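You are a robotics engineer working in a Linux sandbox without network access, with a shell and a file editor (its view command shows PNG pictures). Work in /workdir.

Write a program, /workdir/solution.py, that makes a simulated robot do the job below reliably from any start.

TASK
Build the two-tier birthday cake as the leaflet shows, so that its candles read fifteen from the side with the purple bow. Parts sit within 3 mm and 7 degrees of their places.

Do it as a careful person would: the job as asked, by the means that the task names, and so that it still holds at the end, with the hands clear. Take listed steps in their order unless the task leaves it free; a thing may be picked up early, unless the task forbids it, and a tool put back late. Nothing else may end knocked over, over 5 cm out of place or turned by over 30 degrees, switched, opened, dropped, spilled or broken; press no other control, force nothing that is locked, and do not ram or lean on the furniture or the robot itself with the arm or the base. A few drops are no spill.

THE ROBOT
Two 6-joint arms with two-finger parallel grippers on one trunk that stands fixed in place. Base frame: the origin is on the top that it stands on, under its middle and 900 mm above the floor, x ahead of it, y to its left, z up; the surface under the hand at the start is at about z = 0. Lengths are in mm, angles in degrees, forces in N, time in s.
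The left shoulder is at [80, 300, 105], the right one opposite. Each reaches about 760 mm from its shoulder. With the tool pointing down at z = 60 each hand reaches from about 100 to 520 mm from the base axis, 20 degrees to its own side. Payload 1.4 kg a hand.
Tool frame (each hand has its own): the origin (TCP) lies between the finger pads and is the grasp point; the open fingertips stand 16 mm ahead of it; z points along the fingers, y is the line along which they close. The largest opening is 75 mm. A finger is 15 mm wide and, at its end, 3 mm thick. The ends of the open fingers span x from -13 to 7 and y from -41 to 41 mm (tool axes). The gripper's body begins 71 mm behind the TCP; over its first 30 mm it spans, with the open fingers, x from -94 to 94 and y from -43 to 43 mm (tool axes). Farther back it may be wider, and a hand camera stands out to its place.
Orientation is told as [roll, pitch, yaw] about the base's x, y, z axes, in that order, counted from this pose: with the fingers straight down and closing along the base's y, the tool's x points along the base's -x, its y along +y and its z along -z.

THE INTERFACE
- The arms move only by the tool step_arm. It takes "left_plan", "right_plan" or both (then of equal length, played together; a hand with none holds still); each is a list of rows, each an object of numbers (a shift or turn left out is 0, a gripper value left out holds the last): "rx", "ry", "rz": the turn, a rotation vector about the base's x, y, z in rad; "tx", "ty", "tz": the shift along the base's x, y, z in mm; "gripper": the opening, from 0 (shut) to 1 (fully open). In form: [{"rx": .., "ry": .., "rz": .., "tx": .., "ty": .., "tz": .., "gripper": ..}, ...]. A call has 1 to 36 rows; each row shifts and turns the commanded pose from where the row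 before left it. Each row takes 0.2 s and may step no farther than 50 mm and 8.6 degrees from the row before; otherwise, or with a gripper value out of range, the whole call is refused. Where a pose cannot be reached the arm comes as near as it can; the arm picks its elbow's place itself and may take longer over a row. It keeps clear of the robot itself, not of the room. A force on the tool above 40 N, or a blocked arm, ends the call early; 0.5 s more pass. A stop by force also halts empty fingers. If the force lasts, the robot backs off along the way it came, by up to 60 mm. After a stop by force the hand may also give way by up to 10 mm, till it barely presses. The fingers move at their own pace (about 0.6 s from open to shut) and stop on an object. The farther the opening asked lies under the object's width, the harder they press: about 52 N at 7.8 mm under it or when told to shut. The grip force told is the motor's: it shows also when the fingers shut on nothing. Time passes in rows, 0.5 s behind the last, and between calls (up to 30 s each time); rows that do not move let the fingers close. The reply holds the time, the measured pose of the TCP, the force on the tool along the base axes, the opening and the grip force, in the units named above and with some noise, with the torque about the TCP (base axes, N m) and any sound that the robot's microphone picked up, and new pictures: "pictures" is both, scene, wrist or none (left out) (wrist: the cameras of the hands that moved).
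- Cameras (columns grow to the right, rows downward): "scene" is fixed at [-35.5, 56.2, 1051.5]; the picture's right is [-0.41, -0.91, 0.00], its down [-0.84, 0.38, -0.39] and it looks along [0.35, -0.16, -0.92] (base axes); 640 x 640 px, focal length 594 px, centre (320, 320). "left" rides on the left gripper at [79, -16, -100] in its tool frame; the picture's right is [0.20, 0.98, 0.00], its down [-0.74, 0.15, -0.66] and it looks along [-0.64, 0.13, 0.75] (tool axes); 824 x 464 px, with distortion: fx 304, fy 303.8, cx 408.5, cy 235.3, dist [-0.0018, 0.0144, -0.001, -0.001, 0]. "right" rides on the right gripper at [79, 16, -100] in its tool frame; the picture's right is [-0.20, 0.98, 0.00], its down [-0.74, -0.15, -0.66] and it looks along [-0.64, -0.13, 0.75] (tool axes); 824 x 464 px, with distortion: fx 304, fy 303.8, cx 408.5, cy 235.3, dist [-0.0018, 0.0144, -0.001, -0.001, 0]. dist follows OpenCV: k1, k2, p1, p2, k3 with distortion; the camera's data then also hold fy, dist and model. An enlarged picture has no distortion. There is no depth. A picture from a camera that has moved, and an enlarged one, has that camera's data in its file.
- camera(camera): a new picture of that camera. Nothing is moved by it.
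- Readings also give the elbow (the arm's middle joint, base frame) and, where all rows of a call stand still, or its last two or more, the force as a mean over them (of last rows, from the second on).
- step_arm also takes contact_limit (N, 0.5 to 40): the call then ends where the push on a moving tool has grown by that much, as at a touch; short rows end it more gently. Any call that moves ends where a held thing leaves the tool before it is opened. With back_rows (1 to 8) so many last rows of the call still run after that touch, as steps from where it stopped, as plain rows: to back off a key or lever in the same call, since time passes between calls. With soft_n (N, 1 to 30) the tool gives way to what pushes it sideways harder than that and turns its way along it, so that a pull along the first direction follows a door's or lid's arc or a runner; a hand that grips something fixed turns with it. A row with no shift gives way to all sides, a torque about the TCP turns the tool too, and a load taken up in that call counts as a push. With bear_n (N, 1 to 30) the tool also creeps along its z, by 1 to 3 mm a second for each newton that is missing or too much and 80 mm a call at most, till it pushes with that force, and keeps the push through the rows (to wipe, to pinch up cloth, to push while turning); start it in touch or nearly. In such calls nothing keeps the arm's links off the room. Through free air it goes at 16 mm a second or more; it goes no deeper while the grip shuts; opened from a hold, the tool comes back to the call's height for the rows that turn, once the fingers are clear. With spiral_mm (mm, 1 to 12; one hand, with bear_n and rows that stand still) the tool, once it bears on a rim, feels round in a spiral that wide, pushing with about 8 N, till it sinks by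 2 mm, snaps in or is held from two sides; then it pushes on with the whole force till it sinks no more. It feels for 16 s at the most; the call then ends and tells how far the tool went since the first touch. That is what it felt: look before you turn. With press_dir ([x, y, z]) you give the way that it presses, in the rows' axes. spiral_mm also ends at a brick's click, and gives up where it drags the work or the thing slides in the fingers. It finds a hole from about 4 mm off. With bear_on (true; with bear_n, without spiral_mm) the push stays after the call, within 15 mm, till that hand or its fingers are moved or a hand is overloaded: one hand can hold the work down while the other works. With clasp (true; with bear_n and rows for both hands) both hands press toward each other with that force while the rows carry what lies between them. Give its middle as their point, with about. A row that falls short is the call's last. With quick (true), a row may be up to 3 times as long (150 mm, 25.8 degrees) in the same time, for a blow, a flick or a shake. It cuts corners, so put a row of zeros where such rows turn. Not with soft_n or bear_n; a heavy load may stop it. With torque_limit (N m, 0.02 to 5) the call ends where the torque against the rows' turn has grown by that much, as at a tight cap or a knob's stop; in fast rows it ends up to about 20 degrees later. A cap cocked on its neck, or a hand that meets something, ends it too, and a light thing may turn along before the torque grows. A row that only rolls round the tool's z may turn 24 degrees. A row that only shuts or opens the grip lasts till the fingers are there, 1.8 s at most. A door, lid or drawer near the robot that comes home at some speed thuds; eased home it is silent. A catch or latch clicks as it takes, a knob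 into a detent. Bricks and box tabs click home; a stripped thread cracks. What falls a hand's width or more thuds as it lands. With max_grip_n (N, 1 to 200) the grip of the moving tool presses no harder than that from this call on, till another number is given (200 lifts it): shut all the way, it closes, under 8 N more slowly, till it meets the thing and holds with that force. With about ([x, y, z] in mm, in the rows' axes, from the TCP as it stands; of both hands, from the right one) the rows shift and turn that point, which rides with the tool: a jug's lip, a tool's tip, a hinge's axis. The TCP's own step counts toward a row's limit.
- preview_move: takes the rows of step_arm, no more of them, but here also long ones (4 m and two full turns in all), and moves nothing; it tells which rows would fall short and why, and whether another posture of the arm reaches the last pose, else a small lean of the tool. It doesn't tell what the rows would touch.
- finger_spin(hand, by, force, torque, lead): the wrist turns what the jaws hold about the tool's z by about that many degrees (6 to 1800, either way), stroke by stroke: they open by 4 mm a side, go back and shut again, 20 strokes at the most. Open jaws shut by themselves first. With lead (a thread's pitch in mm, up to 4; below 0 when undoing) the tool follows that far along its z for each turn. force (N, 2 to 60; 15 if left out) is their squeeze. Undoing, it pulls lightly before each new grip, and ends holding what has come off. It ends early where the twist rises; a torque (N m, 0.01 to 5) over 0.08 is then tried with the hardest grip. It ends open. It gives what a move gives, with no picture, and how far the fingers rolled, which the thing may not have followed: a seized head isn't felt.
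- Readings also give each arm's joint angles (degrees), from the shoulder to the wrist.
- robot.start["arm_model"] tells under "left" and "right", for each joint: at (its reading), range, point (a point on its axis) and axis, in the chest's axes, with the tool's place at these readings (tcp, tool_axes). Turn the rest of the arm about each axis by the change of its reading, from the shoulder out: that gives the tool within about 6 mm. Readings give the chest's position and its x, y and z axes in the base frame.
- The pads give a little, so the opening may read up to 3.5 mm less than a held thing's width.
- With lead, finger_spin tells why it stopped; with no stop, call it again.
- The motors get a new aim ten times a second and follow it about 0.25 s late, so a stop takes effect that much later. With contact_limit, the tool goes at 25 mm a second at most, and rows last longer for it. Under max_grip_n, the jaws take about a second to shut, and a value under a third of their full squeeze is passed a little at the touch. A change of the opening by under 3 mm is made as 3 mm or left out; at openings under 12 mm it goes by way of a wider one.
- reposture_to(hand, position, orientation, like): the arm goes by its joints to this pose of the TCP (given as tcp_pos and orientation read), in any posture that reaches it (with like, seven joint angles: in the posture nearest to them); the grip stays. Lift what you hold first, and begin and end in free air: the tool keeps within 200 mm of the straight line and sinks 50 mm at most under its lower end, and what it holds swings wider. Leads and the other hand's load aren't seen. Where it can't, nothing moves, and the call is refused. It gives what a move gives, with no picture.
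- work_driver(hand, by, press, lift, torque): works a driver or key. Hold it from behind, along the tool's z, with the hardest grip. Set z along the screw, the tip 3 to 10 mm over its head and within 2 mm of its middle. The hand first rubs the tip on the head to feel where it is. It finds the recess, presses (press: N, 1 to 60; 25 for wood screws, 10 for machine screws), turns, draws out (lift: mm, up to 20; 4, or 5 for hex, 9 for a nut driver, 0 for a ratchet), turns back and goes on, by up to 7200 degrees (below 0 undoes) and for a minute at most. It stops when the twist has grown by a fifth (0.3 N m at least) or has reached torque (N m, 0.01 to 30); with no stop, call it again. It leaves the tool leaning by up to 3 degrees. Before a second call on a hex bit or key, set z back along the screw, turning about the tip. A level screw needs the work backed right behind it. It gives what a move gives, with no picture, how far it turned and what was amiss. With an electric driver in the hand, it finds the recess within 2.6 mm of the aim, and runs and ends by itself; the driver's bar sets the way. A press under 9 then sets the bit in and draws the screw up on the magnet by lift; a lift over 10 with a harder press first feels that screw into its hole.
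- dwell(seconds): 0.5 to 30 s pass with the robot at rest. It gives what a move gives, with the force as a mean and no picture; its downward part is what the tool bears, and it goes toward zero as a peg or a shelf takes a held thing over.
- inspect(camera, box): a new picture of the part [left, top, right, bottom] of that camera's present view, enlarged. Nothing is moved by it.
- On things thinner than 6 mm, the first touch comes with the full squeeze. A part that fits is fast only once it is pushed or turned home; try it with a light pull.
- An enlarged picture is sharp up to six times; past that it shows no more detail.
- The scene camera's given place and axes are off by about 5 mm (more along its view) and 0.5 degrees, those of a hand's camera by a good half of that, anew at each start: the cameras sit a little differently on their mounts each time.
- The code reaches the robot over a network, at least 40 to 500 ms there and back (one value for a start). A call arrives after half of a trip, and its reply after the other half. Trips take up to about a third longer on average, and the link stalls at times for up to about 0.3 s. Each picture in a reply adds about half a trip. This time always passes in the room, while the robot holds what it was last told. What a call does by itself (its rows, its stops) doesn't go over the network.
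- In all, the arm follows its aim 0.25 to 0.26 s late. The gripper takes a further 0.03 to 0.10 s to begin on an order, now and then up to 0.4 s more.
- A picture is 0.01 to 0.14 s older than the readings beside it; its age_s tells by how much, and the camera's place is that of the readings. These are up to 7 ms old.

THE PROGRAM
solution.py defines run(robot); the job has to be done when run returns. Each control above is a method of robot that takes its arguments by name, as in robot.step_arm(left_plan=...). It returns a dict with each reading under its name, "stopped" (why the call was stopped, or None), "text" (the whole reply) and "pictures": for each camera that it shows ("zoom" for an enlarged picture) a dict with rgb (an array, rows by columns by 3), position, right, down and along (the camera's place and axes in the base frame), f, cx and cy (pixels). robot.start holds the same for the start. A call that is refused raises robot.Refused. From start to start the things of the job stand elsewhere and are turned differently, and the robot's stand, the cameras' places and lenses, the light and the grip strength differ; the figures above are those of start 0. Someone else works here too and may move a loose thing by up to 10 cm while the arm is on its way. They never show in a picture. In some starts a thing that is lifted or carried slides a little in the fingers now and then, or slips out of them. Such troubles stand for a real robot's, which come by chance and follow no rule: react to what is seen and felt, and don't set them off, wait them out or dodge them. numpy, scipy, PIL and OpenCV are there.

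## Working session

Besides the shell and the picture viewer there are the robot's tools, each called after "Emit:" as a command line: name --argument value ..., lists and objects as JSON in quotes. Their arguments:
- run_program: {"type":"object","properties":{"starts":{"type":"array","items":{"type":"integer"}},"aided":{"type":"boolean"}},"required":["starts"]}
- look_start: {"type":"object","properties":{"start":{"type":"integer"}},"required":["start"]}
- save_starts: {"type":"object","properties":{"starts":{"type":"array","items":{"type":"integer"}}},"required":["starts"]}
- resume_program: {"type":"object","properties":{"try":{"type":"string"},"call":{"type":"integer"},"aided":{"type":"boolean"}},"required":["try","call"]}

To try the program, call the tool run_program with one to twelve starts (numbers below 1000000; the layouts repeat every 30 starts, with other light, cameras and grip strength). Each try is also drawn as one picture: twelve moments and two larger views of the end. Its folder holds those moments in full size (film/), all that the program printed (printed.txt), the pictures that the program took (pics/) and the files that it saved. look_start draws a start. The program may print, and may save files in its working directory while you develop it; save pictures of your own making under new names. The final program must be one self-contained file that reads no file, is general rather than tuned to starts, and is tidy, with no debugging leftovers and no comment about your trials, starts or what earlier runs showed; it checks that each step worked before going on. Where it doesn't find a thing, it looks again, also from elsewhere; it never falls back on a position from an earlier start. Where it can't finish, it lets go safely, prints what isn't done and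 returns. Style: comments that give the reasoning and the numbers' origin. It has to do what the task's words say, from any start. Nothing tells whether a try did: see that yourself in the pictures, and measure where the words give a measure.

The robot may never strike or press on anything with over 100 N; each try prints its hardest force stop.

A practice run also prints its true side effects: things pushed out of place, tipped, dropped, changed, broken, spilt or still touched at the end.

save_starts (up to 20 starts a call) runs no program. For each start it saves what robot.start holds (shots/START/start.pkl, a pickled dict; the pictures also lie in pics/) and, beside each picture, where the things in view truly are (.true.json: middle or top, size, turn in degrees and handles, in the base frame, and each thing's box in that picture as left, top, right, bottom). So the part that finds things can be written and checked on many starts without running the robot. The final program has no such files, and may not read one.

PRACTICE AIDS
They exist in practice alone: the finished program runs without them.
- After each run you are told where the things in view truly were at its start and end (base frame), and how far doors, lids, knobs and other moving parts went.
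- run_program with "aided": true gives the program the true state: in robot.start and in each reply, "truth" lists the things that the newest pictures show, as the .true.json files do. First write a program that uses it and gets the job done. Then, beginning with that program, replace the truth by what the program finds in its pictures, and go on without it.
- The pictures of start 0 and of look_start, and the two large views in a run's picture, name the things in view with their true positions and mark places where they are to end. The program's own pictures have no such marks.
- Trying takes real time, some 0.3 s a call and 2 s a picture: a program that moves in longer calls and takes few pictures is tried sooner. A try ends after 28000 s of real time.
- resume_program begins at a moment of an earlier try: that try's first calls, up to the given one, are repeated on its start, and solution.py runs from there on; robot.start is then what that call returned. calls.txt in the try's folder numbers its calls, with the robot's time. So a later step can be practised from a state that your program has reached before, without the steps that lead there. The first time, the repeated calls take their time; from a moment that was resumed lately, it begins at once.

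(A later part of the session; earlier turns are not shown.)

Emit:
run_program --starts '[53,55,56,57,58,59,33,34,37,38,43,44]' --aided true

```text
start 53: the program ran to its end; ended at 222 s after 84 calls; force stops 0; side effects: cake top tier broken; cake pillar is still touched; picture: runs/014_start53/film.png
truly, at the start (base frame, mm): large pink cake middle [223.0, -29.0, 40.0], turned -97.0 degrees; white cake pillar middle [431.0, 169.0, 57.0], turned -49.0 degrees; white cake pillar middle [535.0, 349.0, 57.0], turned 57.0 degrees; white cake pillar middle [396.0, 295.0, 57.0], turned -110.0 degrees; white cake pillar middle [528.0, 66.0, 15.0], turned -2.0 degrees; red rose pick middle [612.0, 329.0, 11.0], turned -79.0 degrees; red rose pick middle [534.0, 175.0, 32.0], turned 156.0 degrees; yellow rose pick middle [328.0, 232.0, 34.0], turned -92.0 degrees; yellow rose pick middle [293.0, 296.0, 21.0], turned 7.0 degrees; small pink cake middle [321.0, -324.0, 73.0], turned -87.0 degrees; purple one candle middle [172.0, -268.0, 44.0], turned -87.0 degrees; purple five candle middle [176.0, -343.0, 44.0], turned -87.0 degrees; gold crown topper middle [179.0, -397.0, 45.0], turned -17.0 degrees; dark trimmings board middle [418.0, 255.0, 22.0], turned -90.0 degrees; water bottle cap middle [382.0, 412.0, 7.0], turned -90.0 degrees; dark tier board middle [277.0, -347.0, 15.0], turned -87.0 degrees
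truly, at the end (base frame, mm): large pink cake middle [223.0, -29.0, 40.0], turned -97.0 degrees; white cake pillar middle [431.0, 169.0, 57.0], turned -49.0 degrees; white cake pillar middle [535.0, 349.0, 57.0], turned 57.0 degrees; white cake pillar middle [138.0, 471.0, 92.0], turned 76.0 degrees; white cake pillar middle [528.0, 66.0, 15.0], turned -2.0 degrees; red rose pick middle [612.0, 329.0, 11.0], turned -79.0 degrees; red rose pick middle [534.0, 175.0, 32.0], turned 156.0 degrees; yellow rose pick middle [328.0, 232.0, 34.0], turned -92.0 degrees; yellow rose pick middle [293.0, 296.0, 21.0], turned 7.0 degrees; small pink cake middle [315.0, -328.0, 73.0], turned -87.0 degrees; dark tier board middle [277.0, -347.0, 15.0], turned -87.0 degrees; water bottle cap middle [382.0, 412.0, 7.0], turned -90.0 degrees; leaflet middle [550.0, -118.0, 133.0], turned -90.0 degrees; purple mug middle [648.0, -476.0, 46.0], turned 13.0 degrees; dark trimmings board middle [418.0, 255.0, 22.0], turned -90.0 degrees
^^^^^^^^^^^^^^^^^^^^^^^
  File "solution.py", line 1646, in send
    raise Setback(f"the {self.hand} arm stopped: {reply['stopped'] or 'out of reach'}")
<run_path>.Setback: the right arm stopped: stopped in row 4 (right hand): the held thing left the tool; the commanded pose is now the measured one

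 | setbacks 1

start 55: the program ran to its end; ended at 288 s after 103 calls; force stops 0; side effects: cake top tier broken; picture: runs/014_start55/film.png
truly, at the start (base frame, mm): large pink cake middle [283.0, -154.0, 40.0], turned -88.0 degrees; white cake pillar middle [479.0, 294.0, 47.0], turned -73.0 degrees; white cake pillar middle [519.0, 52.0, 57.0], turned -127.0 degrees; white cake pillar middle [567.0, 146.0, 47.0], turned -133.0 degrees; red rose pick middle [435.0, 164.0, 25.0], turned 42.0 degrees; yellow rose pick middle [407.0, 49.0, 21.0], turned 72.0 degrees; yellow rose pick middle [432.0, 275.0, 25.0], turned -102.0 degrees; small pink cake middle [335.0, -412.0, 73.0], turned -92.0 degrees; purple one candle middle [192.0, -343.0, 44.0], turned -92.0 degrees; purple five candle middle [190.0, -418.0, 44.0], turned -92.0 degrees; gold crown topper middle [187.0, -605.0, 14.0], turned 155.0 degrees; water bottle cap middle [382.0, 312.0, 7.0], turned -90.0 degrees; leaflet middle [548.0, -220.0, 133.0], turned -90.0 degrees; dark trimmings board middle [418.0, 155.0, 22.0], turned -90.0 degrees; dark tier board middle [290.0, -430.0, 15.0], turned -92.0 degrees; water bottle middle [678.0, 204.0, 106.0], turned -98.0 degrees
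truly, at the end (base frame, mm): large pink cake middle [283.0, -154.0, 40.0], turned -88.0 degrees; white cake pillar middle [479.0, 294.0, 47.0], turned -73.0 degrees; white cake pillar middle [313.0, 215.0, 57.0], turned 155.0 degrees; red rose pick middle [435.0, 164.0, 25.0], turned 42.0 degrees; yellow rose pick middle [407.0, 49.0, 21.0], turned 72.0 degrees; yellow rose pick middle [432.0, 275.0, 25.0], turned -102.0 degrees; small pink cake middle [339.0, -406.0, 73.0], turned 5.0 degrees; purple one candle middle [192.0, -343.0, 44.0], turned -92.0 degrees; purple five candle middle [190.0, -418.0, 44.0], turned -92.0 degrees; gold crown topper middle [187.0, -605.0, 14.0], turned 155.0 degrees; dark tier board middle [290.0, -430.0, 15.0], turned -92.0 degrees; leaflet middle [548.0, -220.0, 133.0], turned -90.0 degrees; small black dish middle [755.0, -375.0, 15.0], turned -90.0 degrees; empty flavouring bottle middle [776.0, -352.0, 29.0], turned -90.0 degrees
)
    ~~~~~~~~^^^
  File "solution.py", line 2050, in take
    self.confirm(plan, first=back > 0)
    ~~~~~~~~~~~~^^^^^^^^^^^^^^^^^^^^^^
  File "solution.py", line 2076, in confirm
    raise Astray(thing, f"the {thing.shape.name} is not as it was")
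<run_path>.Astray: the small cake is not as it was

 | setbacks 1

start 56: the program ran to its end; ended at 334 s after 119 calls; force stops 0; side effects: none; picture: runs/014_start56/film.png
truly, at the start (base frame, mm): large pink cake middle [213.0, 5.0, 40.0], turned -88.0 degrees; white cake pillar middle [416.0, 383.0, 57.0], turned -2.0 degrees; white cake pillar middle [568.0, 242.0, 47.0], turned 75.0 degrees; white cake pillar middle [520.0, 198.0, 57.0], turned -162.0 degrees; white cake pillar middle [552.0, 411.0, 57.0], turned -138.0 degrees; red rose pick middle [658.0, 396.0, 11.0], turned -92.0 degrees; red rose pick middle [299.0, 342.0, 34.0], turned 10.0 degrees; yellow rose pick middle [410.0, 365.0, 32.0], turned -27.0 degrees; yellow rose pick middle [316.0, 368.0, 21.0], turned 26.0 degrees; small pink cake middle [326.0, -308.0, 73.0], turned -86.0 degrees; purple one candle middle [176.0, -255.0, 44.0], turned -86.0 degrees; purple five candle middle [182.0, -330.0, 44.0], turned -86.0 degrees; dark trimmings board middle [418.0, 305.0, 22.0], turned -90.0 degrees; dark tier board middle [282.0, -331.0, 15.0], turned -86.0 degrees; water bottle cap middle [382.0, 462.0, 7.0], turned -90.0 degrees; purple mug middle [624.0, -406.0, 46.0], turned -18.0 degrees
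truly, at the end (base frame, mm): large pink cake middle [213.0, 5.0, 40.0], turned -88.0 degrees; white cake pillar middle [416.0, 383.0, 57.0], turned -2.0 degrees; white cake pillar middle [568.0, 242.0, 47.0], turned 75.0 degrees; white cake pillar middle [520.0, 198.0, 57.0], turned -162.0 degrees; white cake pillar middle [552.0, 411.0, 57.0], turned -138.0 degrees; red rose pick middle [658.0, 396.0, 11.0], turned -92.0 degrees; red rose pick middle [299.0, 342.0, 34.0], turned 10.0 degrees; yellow rose pick middle [410.0, 365.0, 32.0], turned -27.0 degrees; yellow rose pick middle [316.0, 368.0, 21.0], turned 26.0 degrees; small pink cake middle [319.0, -299.0, 73.0], turned -82.0 degrees; purple one candle middle [176.0, -255.0, 44.0], turned -86.0 degrees; purple five candle middle [182.0, -330.0, 44.0], turned -86.0 degrees; gold crown topper middle [272.0, -199.0, 20.0], turned -169.0 degrees; dark tier board middle [282.0, -331.0, 15.0], turned -86.0 degrees; leaflet middle [553.0, -77.0, 133.0], turned -91.0 degrees; purple mug middle [624.0, -406.0, 46.0], turned -18.0 degrees
T2)
    ~~~~~~~~^^^
  File "solution.py", line 2066, in take
    self.gauge(thing)
    ~~~~~~~~~~^^^^^^^
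  File "solution.py", line 2093, in gauge
    raise Astray(thing, f"the {thing.shape.name} could not be made out in the hand")
<run_path>.Astray: the small cake could not be made out in the hand

 | setbacks 1

start 57: the program ran to its end; ended at 245 s after 84 calls; force stops 0; side effects: cake top tier broken; cake top tier is still touched; picture: runs/014_start57/film.png
truly, at the start (base frame, mm): large pink cake middle [259.0, -166.0, 40.0], turned -94.0 degrees; white cake pillar middle [285.0, 158.0, 57.0], turned -171.0 degrees; white cake pillar middle [539.0, 16.0, 47.0], turned 172.0 degrees; white cake pillar middle [312.0, 246.0, 57.0], turned 88.0 degrees; white cake pillar middle [392.0, 119.0, 57.0], turned 151.0 degrees; red rose pick middle [403.0, 205.0, 21.0], turned 75.0 degrees; red rose pick middle [262.0, 26.0, 25.0], turned 74.0 degrees; yellow rose pick middle [522.0, 121.0, 32.0], turned 40.0 degrees; yellow rose pick middle [582.0, 394.0, 11.0], turned 171.0 degrees; small pink cake middle [335.0, -424.0, 73.0], turned -92.0 degrees; purple one candle middle [192.0, -356.0, 44.0], turned -92.0 degrees; purple five candle middle [190.0, -431.0, 44.0], turned -92.0 degrees; gold crown topper middle [128.0, -514.0, 19.0], turned 84.0 degrees; water bottle cap middle [382.0, 312.0, 7.0], turned -90.0 degrees; leaflet middle [549.0, -226.0, 133.0], turned -91.0 degrees; dark trimmings board middle [418.0, 155.0, 22.0], turned -90.0 degrees
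truly, at the end (base frame, mm): large pink cake middle [259.0, -166.0, 40.0], turned -94.0 degrees; white cake pillar middle [285.0, 158.0, 57.0], turned -171.0 degrees; white cake pillar middle [539.0, 16.0, 47.0], turned 172.0 degrees; white cake pillar middle [312.0, 246.0, 57.0], turned 88.0 degrees; white cake pillar middle [392.0, 119.0, 57.0], turned 151.0 degrees; red rose pick middle [403.0, 205.0, 21.0], turned 75.0 degrees; red rose pick middle [262.0, 26.0, 25.0], turned 74.0 degrees; yellow rose pick middle [522.0, 121.0, 32.0], turned 40.0 degrees; yellow rose pick middle [582.0, 394.0, 11.0], turned 171.0 degrees; small pink cake middle [329.0, -424.0, 102.0], turned -92.0 degrees; purple five candle middle [190.0, -431.0, 44.0], turned -92.0 degrees; gold crown topper middle [128.0, -514.0, 19.0], turned 84.0 degrees; dark tier board middle [290.0, -443.0, 15.0], turned -92.0 degrees; leaflet middle [549.0, -226.0, 133.0], turned -91.0 degrees; purple mug middle [676.0, -526.0, 46.0], turned 5.0 degrees; water bottle cap middle [382.0, 312.0, 7.0], turned -90.0 degrees
hand, shifted(T, 26 * UP) @ inv(thing.T), arm.load))
    ~~~~~~~~~~~^^^^^^^^^^^^^^^^^^^^^^^^^^^^^^^^^^^^^^^^^^^^^^^^^^^^^^^^^^^^^^^^^^^^^^^^^^^^^^^^^^^
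  File "solution.py", line 1807, in go
    raise Setback(f"no clear route for the {hand} arm")
<run_path>.Setback: no clear route for the right arm

 | setbacks 1

start 58: the program ran to its end; ended at 286 s after 116 calls; force stops 0; side effects: none; picture: runs/014_start58/film.png
truly, at the start (base frame, mm): large pink cake middle [276.0, -125.0, 40.0], turned -88.0 degrees; white cake pillar middle [313.0, 87.0, 57.0], turned 64.0 degrees; white cake pillar middle [512.0, 172.0, 57.0], turned 56.0 degrees; white cake pillar middle [612.0, 140.0, 12.0], turned 91.0 degrees; red rose pick middle [398.0, 214.0, 32.0], turned 96.0 degrees; red rose pick middle [409.0, 126.0, 32.0], turned 25.0 degrees; yellow rose pick middle [531.0, 338.0, 11.0], turned -179.0 degrees; yellow rose pick middle [639.0, 88.0, 15.0], turned 139.0 degrees; small pink cake middle [339.0, -407.0, 73.0], turned -90.0 degrees; purple one candle middle [194.0, -342.0, 44.0], turned -90.0 degrees; purple five candle middle [194.0, -417.0, 44.0], turned -90.0 degrees; gold crown topper middle [209.0, -540.0, 45.0], turned 22.0 degrees; water bottle cap middle [382.0, 312.0, 7.0], turned -90.0 degrees; leaflet middle [555.0, -256.0, 133.0], turned -90.0 degrees; dark trimmings board middle [418.0, 155.0, 22.0], turned -90.0 degrees; dark tier board middle [294.0, -427.0, 15.0], turned -90.0 degrees
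truly, at the end (base frame, mm): large pink cake middle [276.0, -125.0, 40.0], turned -88.0 degrees; white cake pillar middle [313.0, 87.0, 57.0], turned 64.0 degrees; white cake pillar middle [299.0, 182.0, 57.0], turned 124.0 degrees; white cake pillar middle [612.0, 140.0, 12.0], turned 91.0 degrees; small pink cake middle [342.0, -410.0, 73.0], turned -91.0 degrees; purple one candle middle [194.0, -342.0, 44.0], turned -90.0 degrees; purple five candle middle [194.0, -417.0, 44.0], turned -90.0 degrees; gold crown topper middle [209.0, -540.0, 45.0], turned 22.0 degrees; dark tier board middle [294.0, -427.0, 15.0], turned -90.0 degrees; leaflet middle [555.0, -256.0, 133.0], turned -90.0 degrees; dark trimmings board middle [418.0, 155.0, 22.0], turned -90.0 degrees
T2)
    ~~~~~~~~^^^
  File "solution.py", line 2066, in take
    self.gauge(thing)
    ~~~~~~~~~~^^^^^^^
  File "solution.py", line 2093, in gauge
    raise Astray(thing, f"the {thing.shape.name} could not be made out in the hand")
<run_path>.Astray: the small cake could not be made out in the hand

 | setbacks 1

start 59: the program ran to its end; ended at 255 s after 97 calls; force stops 0; side effects: none; picture: runs/014_start59/film.png
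truly, at the start (base frame, mm): large pink cake middle [231.0, -54.0, 40.0], turned 81.0 degrees; white cake pillar middle [538.0, 326.0, 57.0], turned 75.0 degrees; white cake pillar middle [430.0, 174.0, 57.0], turned -131.0 degrees; white cake pillar middle [326.0, 294.0, 57.0], turned -33.0 degrees; red rose pick middle [431.0, 252.0, 32.0], turned 160.0 degrees; yellow rose pick middle [682.0, 149.0, 11.0], turned 29.0 degrees; yellow rose pick middle [271.0, 198.0, 17.0], turned -104.0 degrees; small pink cake middle [335.0, -342.0, 73.0], turned -90.0 degrees; purple one candle middle [190.0, -278.0, 44.0], turned -90.0 degrees; purple five candle middle [190.0, -353.0, 44.0], turned -90.0 degrees; gold crown topper middle [310.0, -470.0, 45.0], turned -12.0 degrees; dark trimmings board middle [418.0, 255.0, 22.0], turned -90.0 degrees; water bottle cap middle [382.0, 412.0, 7.0], turned -90.0 degrees; dark tier board middle [290.0, -363.0, 15.0], turned -90.0 degrees; leaflet middle [554.0, -140.0, 133.0], turned -88.0 degrees; purple mug middle [585.0, -483.0, 46.0], turned 30.0 degrees
truly, at the end (base frame, mm): large pink cake middle [231.0, -54.0, 40.0], turned 81.0 degrees; white cake pillar middle [538.0, 326.0, 57.0], turned 75.0 degrees; white cake pillar middle [430.0, 174.0, 57.0], turned -131.0 degrees; white cake pillar middle [270.0, 125.0, 47.0], turned 25.0 degrees; white cake pillar middle [326.0, 294.0, 57.0], turned -33.0 degrees; red rose pick middle [431.0, 252.0, 32.0], turned 160.0 degrees; red rose pick middle [345.0, -7.0, 15.0], turned 153.0 degrees; yellow rose pick middle [682.0, 149.0, 11.0], turned 29.0 degrees; yellow rose pick middle [271.0, 198.0, 17.0], turned -104.0 degrees; small pink cake middle [323.0, -350.0,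 73.0], turned -3.0 degrees; purple one candle middle [190.0, -278.0, 44.0], turned -90.0 degrees; purple five candle middle [190.0, -353.0, 44.0], turned -90.0 degrees; gold crown topper middle [310.0, -470.0, 45.0], turned -12.0 degrees; dark tier board middle [290.0, -363.0, 15.0], turned -90.0 degrees; purple mug middle [585.0, -483.0, 46.0], turned 30.0 degrees; leaflet middle [554.0, -140.0, 133.0], turned -88.0 degrees
(BACK)), plan.width + SPARE, ask=giver is None)
    ~~~~~~~~~~~^^^^^^^^^^^^^^^^^^^^^^^^^^^^^^^^^^^^^^^^^^^^^^^^^^^^^^^^^^^^^^^^^^^^^^^^^^^^^^^^^^^^^^^^
  File "solution.py", line 1807, in go
    raise Setback(f"no clear route for the {hand} arm")
<run_path>.Setback: no clear route for the right arm

 | setbacks 1

start 33: the program ran to its end; ended at 193 s after 71 calls; force stops 0; side effects: none; picture: runs/014_start33/film.png
truly, at the start (base frame, mm): large pink cake middle [203.0, -19.0, 40.0], turned 0.0 degrees; white cake pillar middle [203.0, 194.0, 12.0], turned 92.0 degrees; white cake pillar middle [510.0, 334.0, 57.0], turned -137.0 degrees; white cake pillar middle [521.0, 230.0, 57.0], turned 122.0 degrees; white cake pillar middle [319.0, 224.0, 57.0], turned -110.0 degrees; red rose pick middle [427.0, 241.0, 32.0], turned 178.0 degrees; yellow rose pick middle [558.0, 143.0, 17.0], turned -28.0 degrees; yellow rose pick middle [406.0, 334.0, 21.0], turned 126.0 degrees; small pink cake middle [333.0, -321.0, 73.0], turned -89.0 degrees; purple one candle middle [186.0, -259.0, 44.0], turned -89.0 degrees; purple five candle middle [188.0, -334.0, 44.0], turned -89.0 degrees; gold crown topper middle [153.0, -467.0, 45.0], turned 124.0 degrees; dark trimmings board middle [418.0, 255.0, 22.0], turned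 -90.0 degrees; water bottle cap middle [382.0, 412.0, 7.0], turned -90.0 degrees; dark tier board middle [288.0, -342.0, 15.0], turned -89.0 degrees; leaflet middle [554.0, -113.0, 133.0], turned -91.0 degrees
truly, at the end (base frame, mm): large pink cake middle [203.0, -19.0, 40.0], turned 0.0 degrees; white cake pillar middle [203.0, 194.0, 12.0], turned 92.0 degrees; white cake pillar middle [510.0, 334.0, 57.0], turned -137.0 degrees; white cake pillar middle [521.0, 230.0, 57.0], turned 122.0 degrees; white cake pillar middle [319.0, 224.0, 57.0], turned -110.0 degrees; red rose pick middle [175.0, 356.0, 11.0], turned -67.0 degrees; red rose pick middle [427.0, 241.0, 32.0], turned 178.0 degrees; yellow rose pick middle [558.0, 143.0, 17.0], turned -28.0 degrees; yellow rose pick middle [406.0, 334.0, 21.0], turned 126.0 degrees; small pink cake middle [333.0, -321.0, 73.0], turned -89.0 degrees; purple one candle middle [186.0, -259.0, 44.0], turned -89.0 degrees; purple five candle middle [188.0, -334.0, 44.0], turned -89.0 degrees; gold crown topper middle [153.0, -467.0, 45.0], turned 124.0 degrees; water bottle cap middle [382.0, 412.0, 7.0], turned -90.0 degrees; dark trimmings board middle [418.0, 255.0, 22.0], turned -90.0 degrees; dark tier board middle [288.0, -342.0, 15.0], turned -89.0 degrees
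[71 t193 c29] found 12 | setbacks 0

start 34: the program ran to its end; ended at 203 s after 65 calls; force stops 0; side effects: none; picture: runs/014_start34/film.png
truly, at the start (base frame, mm): large pink cake middle [275.0, -122.0, 40.0], turned -94.0 degrees; white cake pillar middle [549.0, 18.0, 47.0], turned -17.0 degrees; white cake pillar middle [567.0, 273.0, 47.0], turned -157.0 degrees; white cake pillar middle [519.0, 143.0, 57.0], turned 17.0 degrees; red rose pick middle [390.0, 45.0, 34.0], turned -98.0 degrees; red rose pick middle [418.0, 231.0, 21.0], turned 125.0 degrees; yellow rose pick middle [564.0, 130.0, 17.0], turned 87.0 degrees; small pink cake middle [311.0, -436.0, 73.0], turned -92.0 degrees; purple one candle middle [169.0, -366.0, 44.0], turned -92.0 degrees; purple five candle middle [166.0, -441.0, 44.0], turned -92.0 degrees; gold crown topper middle [233.0, -549.0, 45.0], turned -25.0 degrees; water bottle cap middle [382.0, 312.0, 7.0], turned -90.0 degrees; leaflet middle [530.0, -239.0, 133.0], turned -89.0 degrees; dark trimmings board middle [418.0, 155.0, 22.0], turned -90.0 degrees; dark tier board middle [266.0, -454.0, 15.0], turned -92.0 degrees; water bottle middle [678.0, 204.0, 106.0], turned -98.0 degrees
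truly, at the end (base frame, mm): large pink cake middle [275.0, -122.0, 40.0], turned -94.0 degrees; white cake pillar middle [567.0, 273.0, 47.0], turned -157.0 degrees; white cake pillar middle [301.0, 135.0, 57.0], turned -146.0 degrees; white cake pillar middle [519.0, 143.0, 57.0], turned 17.0 degrees; red rose pick middle [390.0, 45.0, 34.0], turned -98.0 degrees; yellow rose pick middle [235.0, 77.0, 15.0], turned -30.0 degrees; yellow rose pick middle [564.0, 130.0, 17.0], turned 87.0 degrees; small pink cake middle [311.0, -436.0, 73.0], turned -92.0 degrees; purple one candle middle [169.0, -366.0, 44.0], turned -92.0 degrees; purple five candle middle [166.0, -441.0, 44.0], turned -92.0 degrees; gold crown topper middle [233.0, -549.0, 45.0], turned -25.0 degrees; dark tier board middle [266.0, -454.0, 15.0], turned -92.0 degrees; leaflet middle [530.0, -239.0, 133.0], turned -89.0 degrees
[65 t202 c31] found 12 | setbacks 0

start 37: the program ran to its end; ended at 185 s after 75 calls; force stops 0; side effects: none; picture: runs/014_start37/film.png
truly, at the start (base frame, mm): large pink cake middle [274.0, -170.0, 40.0], turned 88.0 degrees; white cake pillar middle [425.0, 123.0, 57.0], turned 72.0 degrees; white cake pillar middle [552.0, 114.0, 57.0], turned -10.0 degrees; white cake pillar middle [267.0, 186.0, 47.0], turned -145.0 degrees; white cake pillar middle [546.0, 27.0, 57.0], turned -54.0 degrees; red rose pick middle [615.0, 109.0, 15.0], turned -141.0 degrees; red rose pick middle [437.0, 182.0, 34.0], turned -163.0 degrees; yellow rose pick middle [253.0, 70.0, 11.0], turned -3.0 degrees; yellow rose pick middle [420.0, 4.0, 22.0], turned 13.0 degrees; small pink cake middle [312.0, -430.0, 73.0], turned -88.0 degrees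; purple five candle middle [167.0, -445.0, 44.0], turned -88.0 degrees; gold crown topper middle [231.0, -571.0, 45.0], turned -40.0 degrees; water bottle cap middle [382.0, 312.0, 7.0], turned -90.0 degrees; leaflet middle [526.0, -237.0, 133.0], turned -90.0 degrees; dark trimmings board middle [418.0, 155.0, 22.0], turned -90.0 degrees; dark tier board middle [267.0, -451.0, 15.0], turned -88.0 degrees
truly, at the end (base frame, mm): large pink cake middle [274.0, -170.0, 40.0], turned 88.0 degrees; white cake pillar middle [425.0, 123.0, 57.0], turned 72.0 degrees; white cake pillar middle [552.0, 114.0, 57.0], turned -10.0 degrees; white cake pillar middle [267.0, 186.0, 47.0], turned -145.0 degrees; white cake pillar middle [546.0, 27.0, 57.0], turned -54.0 degrees; red rose pick middle [615.0, 109.0, 15.0], turned -141.0 degrees; red rose pick middle [437.0, 182.0, 34.0], turned -163.0 degrees; yellow rose pick middle [253.0, 70.0, 11.0], turned -3.0 degrees; yellow rose pick middle [420.0, 4.0, 22.0], turned 13.0 degrees; small pink cake middle [312.0, -430.0, 73.0], turned -88.0 degrees; purple one candle middle [165.0, -370.0, 44.0], turned -88.0 degrees; purple five candle middle [167.0, -445.0, 44.0], turned -88.0 degrees; gold crown topper middle [231.0, -571.0, 45.0], turned -40.0 degrees; dark tier board middle [267.0, -451.0, 15.0], turned -88.0 degrees; dark trimmings board middle [418.0, 155.0, 22.0], turned -90.0 degrees; leaflet middle [526.0, -237.0, 133.0], turned -90.0 degrees
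[75 t185 c27] found 12 | setbacks 0

start 38: the program ran to its end; ended at 170 s after 68 calls; force stops 0; side effects: none; picture: runs/014_start38/film.png
truly, at the start (base frame, mm): large pink cake middle [240.0, 28.0, 40.0], turned -93.0 degrees; white cake pillar middle [521.0, 455.0, 57.0], turned 125.0 degrees; white cake pillar middle [393.0, 392.0, 57.0], turned 83.0 degrees; white cake pillar middle [541.0, 327.0, 57.0], turned -66.0 degrees; white cake pillar middle [449.0, 222.0, 57.0], turned -178.0 degrees; red rose pick middle [523.0, 180.0, 11.0], turned -164.0 degrees; red rose pick middle [301.0, 168.0, 22.0], turned 142.0 degrees; yellow rose pick middle [277.0, 366.0, 17.0], turned -128.0 degrees; yellow rose pick middle [308.0, 452.0, 25.0], turned 8.0 degrees; small pink cake middle [338.0, -225.0, 73.0], turned -90.0 degrees; purple one candle middle [193.0, -161.0, 44.0], turned -90.0 degrees; purple five candle middle [193.0, -235.0, 44.0], turned -90.0 degrees; gold crown topper middle [245.0, -369.0, 45.0], turned 30.0 degrees; dark trimmings board middle [421.0, 340.0, 22.0], turned -90.0 degrees; dark tier board middle [293.0, -245.0, 15.0], turned -90.0 degrees; water bottle cap middle [382.0, 512.0, 7.0], turned -90.0 degrees
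truly, at the end (base frame, mm): large pink cake middle [240.0, 28.0, 40.0], turned -93.0 degrees; white cake pillar middle [521.0, 455.0, 57.0], turned 125.0 degrees; white cake pillar middle [393.0, 392.0, 57.0], turned 83.0 degrees; white cake pillar middle [541.0, 327.0, 57.0], turned -66.0 degrees; white cake pillar middle [449.0, 222.0, 57.0], turned -178.0 degrees; red rose pick middle [523.0, 180.0, 11.0], turned -164.0 degrees; yellow rose pick middle [277.0, 366.0, 17.0], turned -128.0 degrees; yellow rose pick middle [308.0, 452.0, 25.0], turned 8.0 degrees; small pink cake middle [338.0, -225.0, 73.0], turned -90.0 degrees; purple one candle middle [193.0, -161.0, 44.0], turned -90.0 degrees; purple five candle middle [193.0, -235.0, 44.0], turned -90.0 degrees; gold crown topper middle [245.0, -369.0, 45.0], turned 30.0 degrees; dark trimmings board middle [421.0, 340.0, 22.0], turned -90.0 degrees; water bottle middle [678.0, 404.0, 106.0], turned -98.0 degrees; leaflet middle [549.0, -50.0, 133.0], turned -91.0 degrees; water bottle cap middle [382.0, 512.0, 7.0], turned -90.0 degrees
[68 t170 c27] found 12 | setbacks 0

start 43: the program ran to its end; ended at 190 s after 69 calls; force stops 0; side effects: none; picture: runs/014_start43/film.png
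truly, at the start (base frame, mm): large pink cake middle [303.0, -39.0, 40.0], turned -95.0 degrees; white cake pillar middle [419.0, 352.0, 57.0], turned 78.0 degrees; white cake pillar middle [438.0, 70.0, 12.0], turned 0.0 degrees; white cake pillar middle [535.0, 303.0, 57.0], turned 27.0 degrees; white cake pillar middle [514.0, 150.0, 57.0], turned -30.0 degrees; red rose pick middle [436.0, 261.0, 21.0], turned -176.0 degrees; red rose pick middle [301.0, 316.0, 21.0], turned -59.0 degrees; yellow rose pick middle [310.0, 191.0, 32.0], turned 60.0 degrees; yellow rose pick middle [389.0, 36.0, 17.0], turned 157.0 degrees; small pink cake middle [335.0, -349.0, 73.0], turned -88.0 degrees; purple one candle middle [187.0, -291.0, 44.0], turned -88.0 degrees; purple five candle middle [190.0, -366.0, 44.0], turned -88.0 degrees; gold crown topper middle [165.0, -434.0, 45.0], turned 106.0 degrees; dark trimmings board middle [418.0, 255.0, 22.0], turned -90.0 degrees; water bottle cap middle [382.0, 412.0, 7.0], turned -90.0 degrees; dark tier board middle [290.0, -371.0, 15.0], turned -88.0 degrees
truly, at the end (base frame, mm): large pink cake middle [303.0, -39.0, 40.0], turned -95.0 degrees; white cake pillar middle [419.0, 352.0, 57.0], turned 78.0 degrees; white cake pillar middle [438.0, 70.0, 12.0], turned 0.0 degrees; white cake pillar middle [535.0, 303.0, 57.0], turned 27.0 degrees; white cake pillar middle [514.0, 150.0, 57.0], turned -30.0 degrees; red rose pick middle [436.0, 261.0, 21.0], turned -176.0 degrees; red rose pick middle [301.0, 316.0, 21.0], turned -59.0 degrees; yellow rose pick middle [310.0, 191.0, 32.0], turned 60.0 degrees; yellow rose pick middle [389.0, 36.0, 17.0], turned 157.0 degrees; small pink cake middle [335.0, -349.0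, 73.0], turned -88.0 degrees; purple one candle middle [187.0, -291.0, 44.0], turned -88.0 degrees; purple five candle middle [190.0, -366.0, 44.0], turned -88.0 degrees; gold crown topper middle [165.0, -434.0, 45.0], turned 106.0 degrees; water bottle middle [678.0, 304.0, 106.0], turned -98.0 degrees; dark trimmings board middle [418.0, 255.0, 22.0], turned -90.0 degrees; leaflet middle [548.0, -120.0, 133.0], turned -90.0 degrees
[69 t190 c27] found 11 | setbacks 0

start 44: the program ran to its end; ended at 189 s after 74 calls; force stops 0; side effects: none; picture: runs/014_start44/film.png
truly, at the start (base frame, mm): large pink cake middle [300.0, -61.0, 40.0], turned -93.0 degrees; white cake pillar middle [286.0, 207.0, 57.0], turned 107.0 degrees; white cake pillar middle [414.0, 363.0, 57.0], turned -92.0 degrees; white cake pillar middle [408.0, 153.0, 57.0], turned -106.0 degrees; red rose pick middle [543.0, 362.0, 25.0], turned 41.0 degrees; red rose pick middle [515.0, 207.0, 34.0], turned 21.0 degrees; yellow rose pick middle [400.0, 255.0, 25.0], turned -167.0 degrees; yellow rose pick middle [280.0, 262.0, 32.0], turned -32.0 degrees; small pink cake middle [311.0, -348.0, 73.0], turned -92.0 degrees; purple one candle middle [168.0, -279.0, 44.0], turned -92.0 degrees; purple five candle middle [165.0, -354.0, 44.0], turned -92.0 degrees; gold crown topper middle [222.0, -467.0, 45.0], turned -147.0 degrees; dark trimmings board middle [419.0, 249.0, 22.0], turned -88.0 degrees; water bottle cap middle [382.0, 412.0, 7.0], turned -90.0 degrees; dark tier board middle [265.0, -366.0, 15.0], turned -92.0 degrees; leaflet middle [553.0, -138.0, 133.0], turned -89.0 degrees
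truly, at the end (base frame, mm): large pink cake middle [300.0, -61.0, 40.0], turned -93.0 degrees; white cake pillar middle [286.0, 207.0, 57.0], turned 107.0 degrees; white cake pillar middle [414.0, 363.0, 57.0], turned -92.0 degrees; white cake pillar middle [408.0, 153.0, 57.0], turned -106.0 degrees; red rose pick middle [543.0, 362.0, 25.0], turned 41.0 degrees; red rose pick middle [515.0, 207.0, 34.0], turned 21.0 degrees; yellow rose pick middle [400.0, 255.0, 25.0], turned -167.0 degrees; yellow rose pick middle [280.0, 262.0, 32.0], turned -32.0 degrees; small pink cake middle [311.0, -348.0, 73.0], turned -92.0 degrees; purple one candle middle [168.0, -279.0, 44.0], turned -92.0 degrees; purple five candle middle [165.0, -354.0, 44.0], turned -92.0 degrees; gold crown topper middle [222.0, -467.0, 45.0], turned -147.0 degrees; water bottle middle [678.0, 304.0, 106.0], turned -98.0 degrees; dark trimmings board middle [419.0, 249.0, 22.0], turned -88.0 degrees; eggshell middle [867.0, 64.0, 18.0], turned -89.0 degrees; egg middle [856.0, 17.0, 32.0], turned -90.0 degrees
[74 t189 c27] found 12 | setbacks 0
```

```bash
cd /workdir; for s in 53 55 56 57 58 59 33 34 37 38 43 44; do echo == $s; grep -E "WRONG|SETB|refused|cake yaw" runs/014_start$s/log.txt | cut -c1-150; done; for s in 53 56; do sed -n '/found/,$p' runs/014_start$s/log.txt | grep -v "^ \|Traceb" | cut -c1-200; done
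```

```text
== 53
[76 t178 c37] cake yaw off 0.5217976136092635 ['large cake', 'trimmings board', 'tier board', 'leaflet', 'bottle']
[76 t178 c37] WRONG candle 5 [ 177. -340.   63.] [176.0, -343.0, 44.0] 177 0.9925555707719359
[76 t178 c37] WRONG red rose [597. 345.   9.] [612.0, 329.0, 11.0] -18 0.6177763050770441
[76 t178 c37] WRONG pillar [532. 356.  56.] [535.0, 349.0, 57.0] 1 0.9912051393316819
[76 t178 c37] WRONG pillar [ 305. -260.   32.] [322.0, 10.0, 192.0] 60 0.6810692418035851
[76 t178 c37] WRONG pillar [ 615. -441.   44.] [528.0, 66.0, 15.0] -79 0.6573042737328698
[84 t222 c38] SETBACK the right arm stopped: stopped in row 4 (right hand): the held thing left the tool; the commanded pose is now the measured one
== 55
[73 t211 c27] cake yaw off 0.4817056518747006 ['large cake', 'trimmings board', 'tier board', 'leaflet', 'bottle']
[73 t211 c27] WRONG yellow rose [425. 278.  25.] [432.0, 275.0, 25.0] 4 1.1390733676032605
[101 t285 c29] SETBACK the small cake is not as it was
== 56
[64 t186 c26] cake yaw off 0.0726459310884495 ['large cake', 'trimmings board', 'tier board', 'leaflet', 'bottle']
[64 t186 c26] WRONG red rose [653. 408.  11.] [658.0, 396.0, 11.0] -1 0.7512885925901315
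[119 t334 c32] SETBACK the small cake could not be made out in the hand
== 57
[60 t166 c24] cake yaw off -0.17901703781926886 ['large cake', 'trimmings board', 'tier board', 'leaflet', 'bottle']
[84 t245 c27] SETBACK no clear route for the right arm
== 58
[60 t159 c30] cake yaw off -0.192719208683085 ['large cake', 'trimmings board', 'tier board', 'leaflet', 'bottle']
[116 t286 c36] SETBACK the small cake could not be made out in the hand
== 59
[73 t188 c26] cake yaw off 0.5164997025705567 ['large cake', 'trimmings board', 'tier board', 'leaflet', 'bottle']
[73 t188 c26] WRONG yellow rose [660. 153.  23.] [682.0, 149.0, 11.0] 47 0.8814005520982366
[97 t255 c28] SETBACK no clear route for the right arm
== 33
[71 t193 c29] cake yaw off 0.244783100178643 ['large cake', 'trimmings board', 'tier board', 'leaflet', 'bottle']
== 34
[65 t202 c31] cake yaw off -0.19040190423844483 ['large cake', 'trimmings board', 'tier board', 'leaflet', 'bottle']
[65 t202 c31] WRONG candle 5 [ 164. -440.   54.] [166.0, -441.0, 44.0] 14 0.8708236897742414
[65 t202 c31] WRONG yellow rose [556. 146.  33.] [564.0, 130.0, 17.0] 95 0.6845927179614696
== 37
[75 t185 c27] cake yaw off -0.4867638020687213 ['large cake', 'trimmings board', 'tier board', 'leaflet', 'bottle']
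[75 t185 c27] WRONG candle 5 [ 163. -445.   62.] [167.0, -445.0, 44.0] 176 1.1562130092904717
== 38
[68 t170 c27] cake yaw off 0.09206982202076452 ['large cake', 'trimmings board', 'tier board', 'leaflet', 'bottle']
== 43
[69 t190 c27] cake yaw off 0.32110518443155406 ['large cake', 'trimmings board', 'tier board', 'leaflet', 'bottle']
[69 t190 c27] WRONG crown [385.  58.  37.] [165.0, -434.0, 45.0] 143 0.6267394025204402
== 44
[74 t189 c27] cake yaw off 0.7960668354446047 ['large cake', 'trimmings board', 'tier board', 'leaflet', 'bottle']
[74 t189 c27] WRONG pillar [406. 366.  56.] [414.0, 363.0, 57.0] 1 1.1075768511772912
[74 t189 c27] WRONG crown [ 226. -469.   50.] [222.0, -467.0, 45.0] 1 0.7793533247088745
[76 t178 c37] found 11
[76 t178 c38] small cake right cost 0.2 w12 z84 lean 70 at [ 320. -324.   24.]
[79 t213 c38]   see r small cake  0.64 n90/150 s1.5 [ 0.  -4.9  0.2 -0.   0.3  0.9] err [-1.3  3.9  2.3] tilt 1/0
[81 t215 c38]   see r small cake  0.63 n86/143 s1.1 [ 0.1 -0.4  0.   0.2 -0.1  0.1] err [-1.4  4.1  2.3] tilt 1/0
[83 t220 c38] shut (9.2, 22.9) (0s)
[84 t222 c38] SETBACK the right arm stopped: stopped in row 4 (right hand): the held thing left the tool; the commanded pose is now the measured one
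<run_path>.Setback: the right arm stopped: stopped in row 4 (right hand): the held thing left the tool; the commanded pose is now the measured one

[64 t186 c26] found 12
[64 t186 c26] small cake right cost 0.2 w12 z84 lean 70 at [ 326. -308.   23.]
[67 t214 c26]   see r small cake  0.63 n89/148 s0.6 [-1.2 -1.6  0.1  0.1  0.3 -0.3] err [-0.2  1.5  1.2] tilt 1/0
[69 t217 c27]   see r small cake  0.63 n86/143 s1.1 [ 0.4  0.9 -0.1  0.  -0.2 -0.1] err [-0.1  1.1  1.1] tilt 1/0
[71 t222 c27] shut (9.4, 5.4) (0s)
[73 t225 c27]   see r small cake right 0.50 n55/115 s0.9 [-1.5 -0.4 -0.3 -0.  -0.8 -2.6] err [-1.2  5.  -5.7] tilt 7/2
[73 t225 c27] gauge True (0s)
[77 t238 c27]   see r small cake right 0.68 n37/46 s0.9 [-0.4  1.   1.1  1.2 -0.5  2. ] err [-7.4  1.1 -9.4] tilt 9/2
[77 t238 c27] gauge True (0s)
[79 t243 c27] let go [-103.   314.9 -113.3] [1.0, -2.2, -2.6]
[83 t249 c27]   see r small cake  0.84 n48/48 s2.9 [10.   3.4 -0.1 -0.5  0.4 -1.2] err [-1.4  3.8  1.1] tilt 0/0
[83 t249 c27] forces [(9.4, 5.4), (9.4, 5.7), (9.4, 5.2), (9.4, 5.5), (9.4, 5.6), (9.4, 5.2), (9.4, 5.5), (9.2, 5.2), (9.4, 6.1)]
[83 t249 c28] small cake right cost 2.2 w12 z87 lean 0 at [ 331. -313.   23.]
[86 t258 c28]   see r small cake  0.74 n247/289 s2.2 [ 2.1 -1.3 -0.6  0.   0.1 -0.5] err [-0.6 -0.   0.6] tilt 0/0
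[88 t261 c28]   see r small cake  0.71 n241/285 s1.2 [ 0.2  0.  -0.3  0.   0.2 -0.1] err [-0.4 -0.7  0.5] tilt 0/0
[91 t267 c28] shut (9.6, 16.7) (0s)
[93 t270 c28] gauge False (1s)
[98 t283 c30] gauge False (1s)
[102 t290 c31] gauge False (1s)
[106 t302 c32] gauge False (1s)
[111 t321 c32] gauge False (0s)
[115 t328 c32] let go [ -94.1  308.1 -113. ] [0.6, 0.8, 2.8]
[119 t334 c32]   see r small cake  0.57 n262/290 s2.4 [-3.5  3.  -1.9  0.4  0.6 -1.7] err [-0.1 -1.  -2.6] tilt 1/0
[119 t334 c32] SETBACK the small cake could not be made out in the hand
<run_path>.Astray: the small cake could not be made out in the hand
```

```bash
cd /workdir; ls; wc -l src/*.py; ls runs | tail -30
```

```text
__pycache__
build
build.py
cal0.py
cal1.py
cm.py
dv.py
exp
fitk.py
g0.py
kin0.py
lg.py
mont.py
pics
rect.py
runs
shots
solution.py
src
start0
surv.py
tmp
tr.py
   181 src/a_geo.py
   231 src/b_shapes.py
   436 src/c_vision.py
   319 src/d_find.py
   164 src/e_plan.py
   230 src/e_take.py
   236 src/f_move.py
   179 src/g_look.py
   318 src/h_job.py
  2294 total
012_start12
012_start18
012_start32
012_start5
012_start6
012_start9
013_start1
013_start10
013_start11
013_start12
013_start18
013_start20
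013_start24
013_start3
013_start32
013_start5
013_start6
013_start9
014_start33
014_start34
014_start37
014_start38
014_start43
014_start44
014_start53
014_start55
014_start56
014_start57
014_start58
014_start59
```

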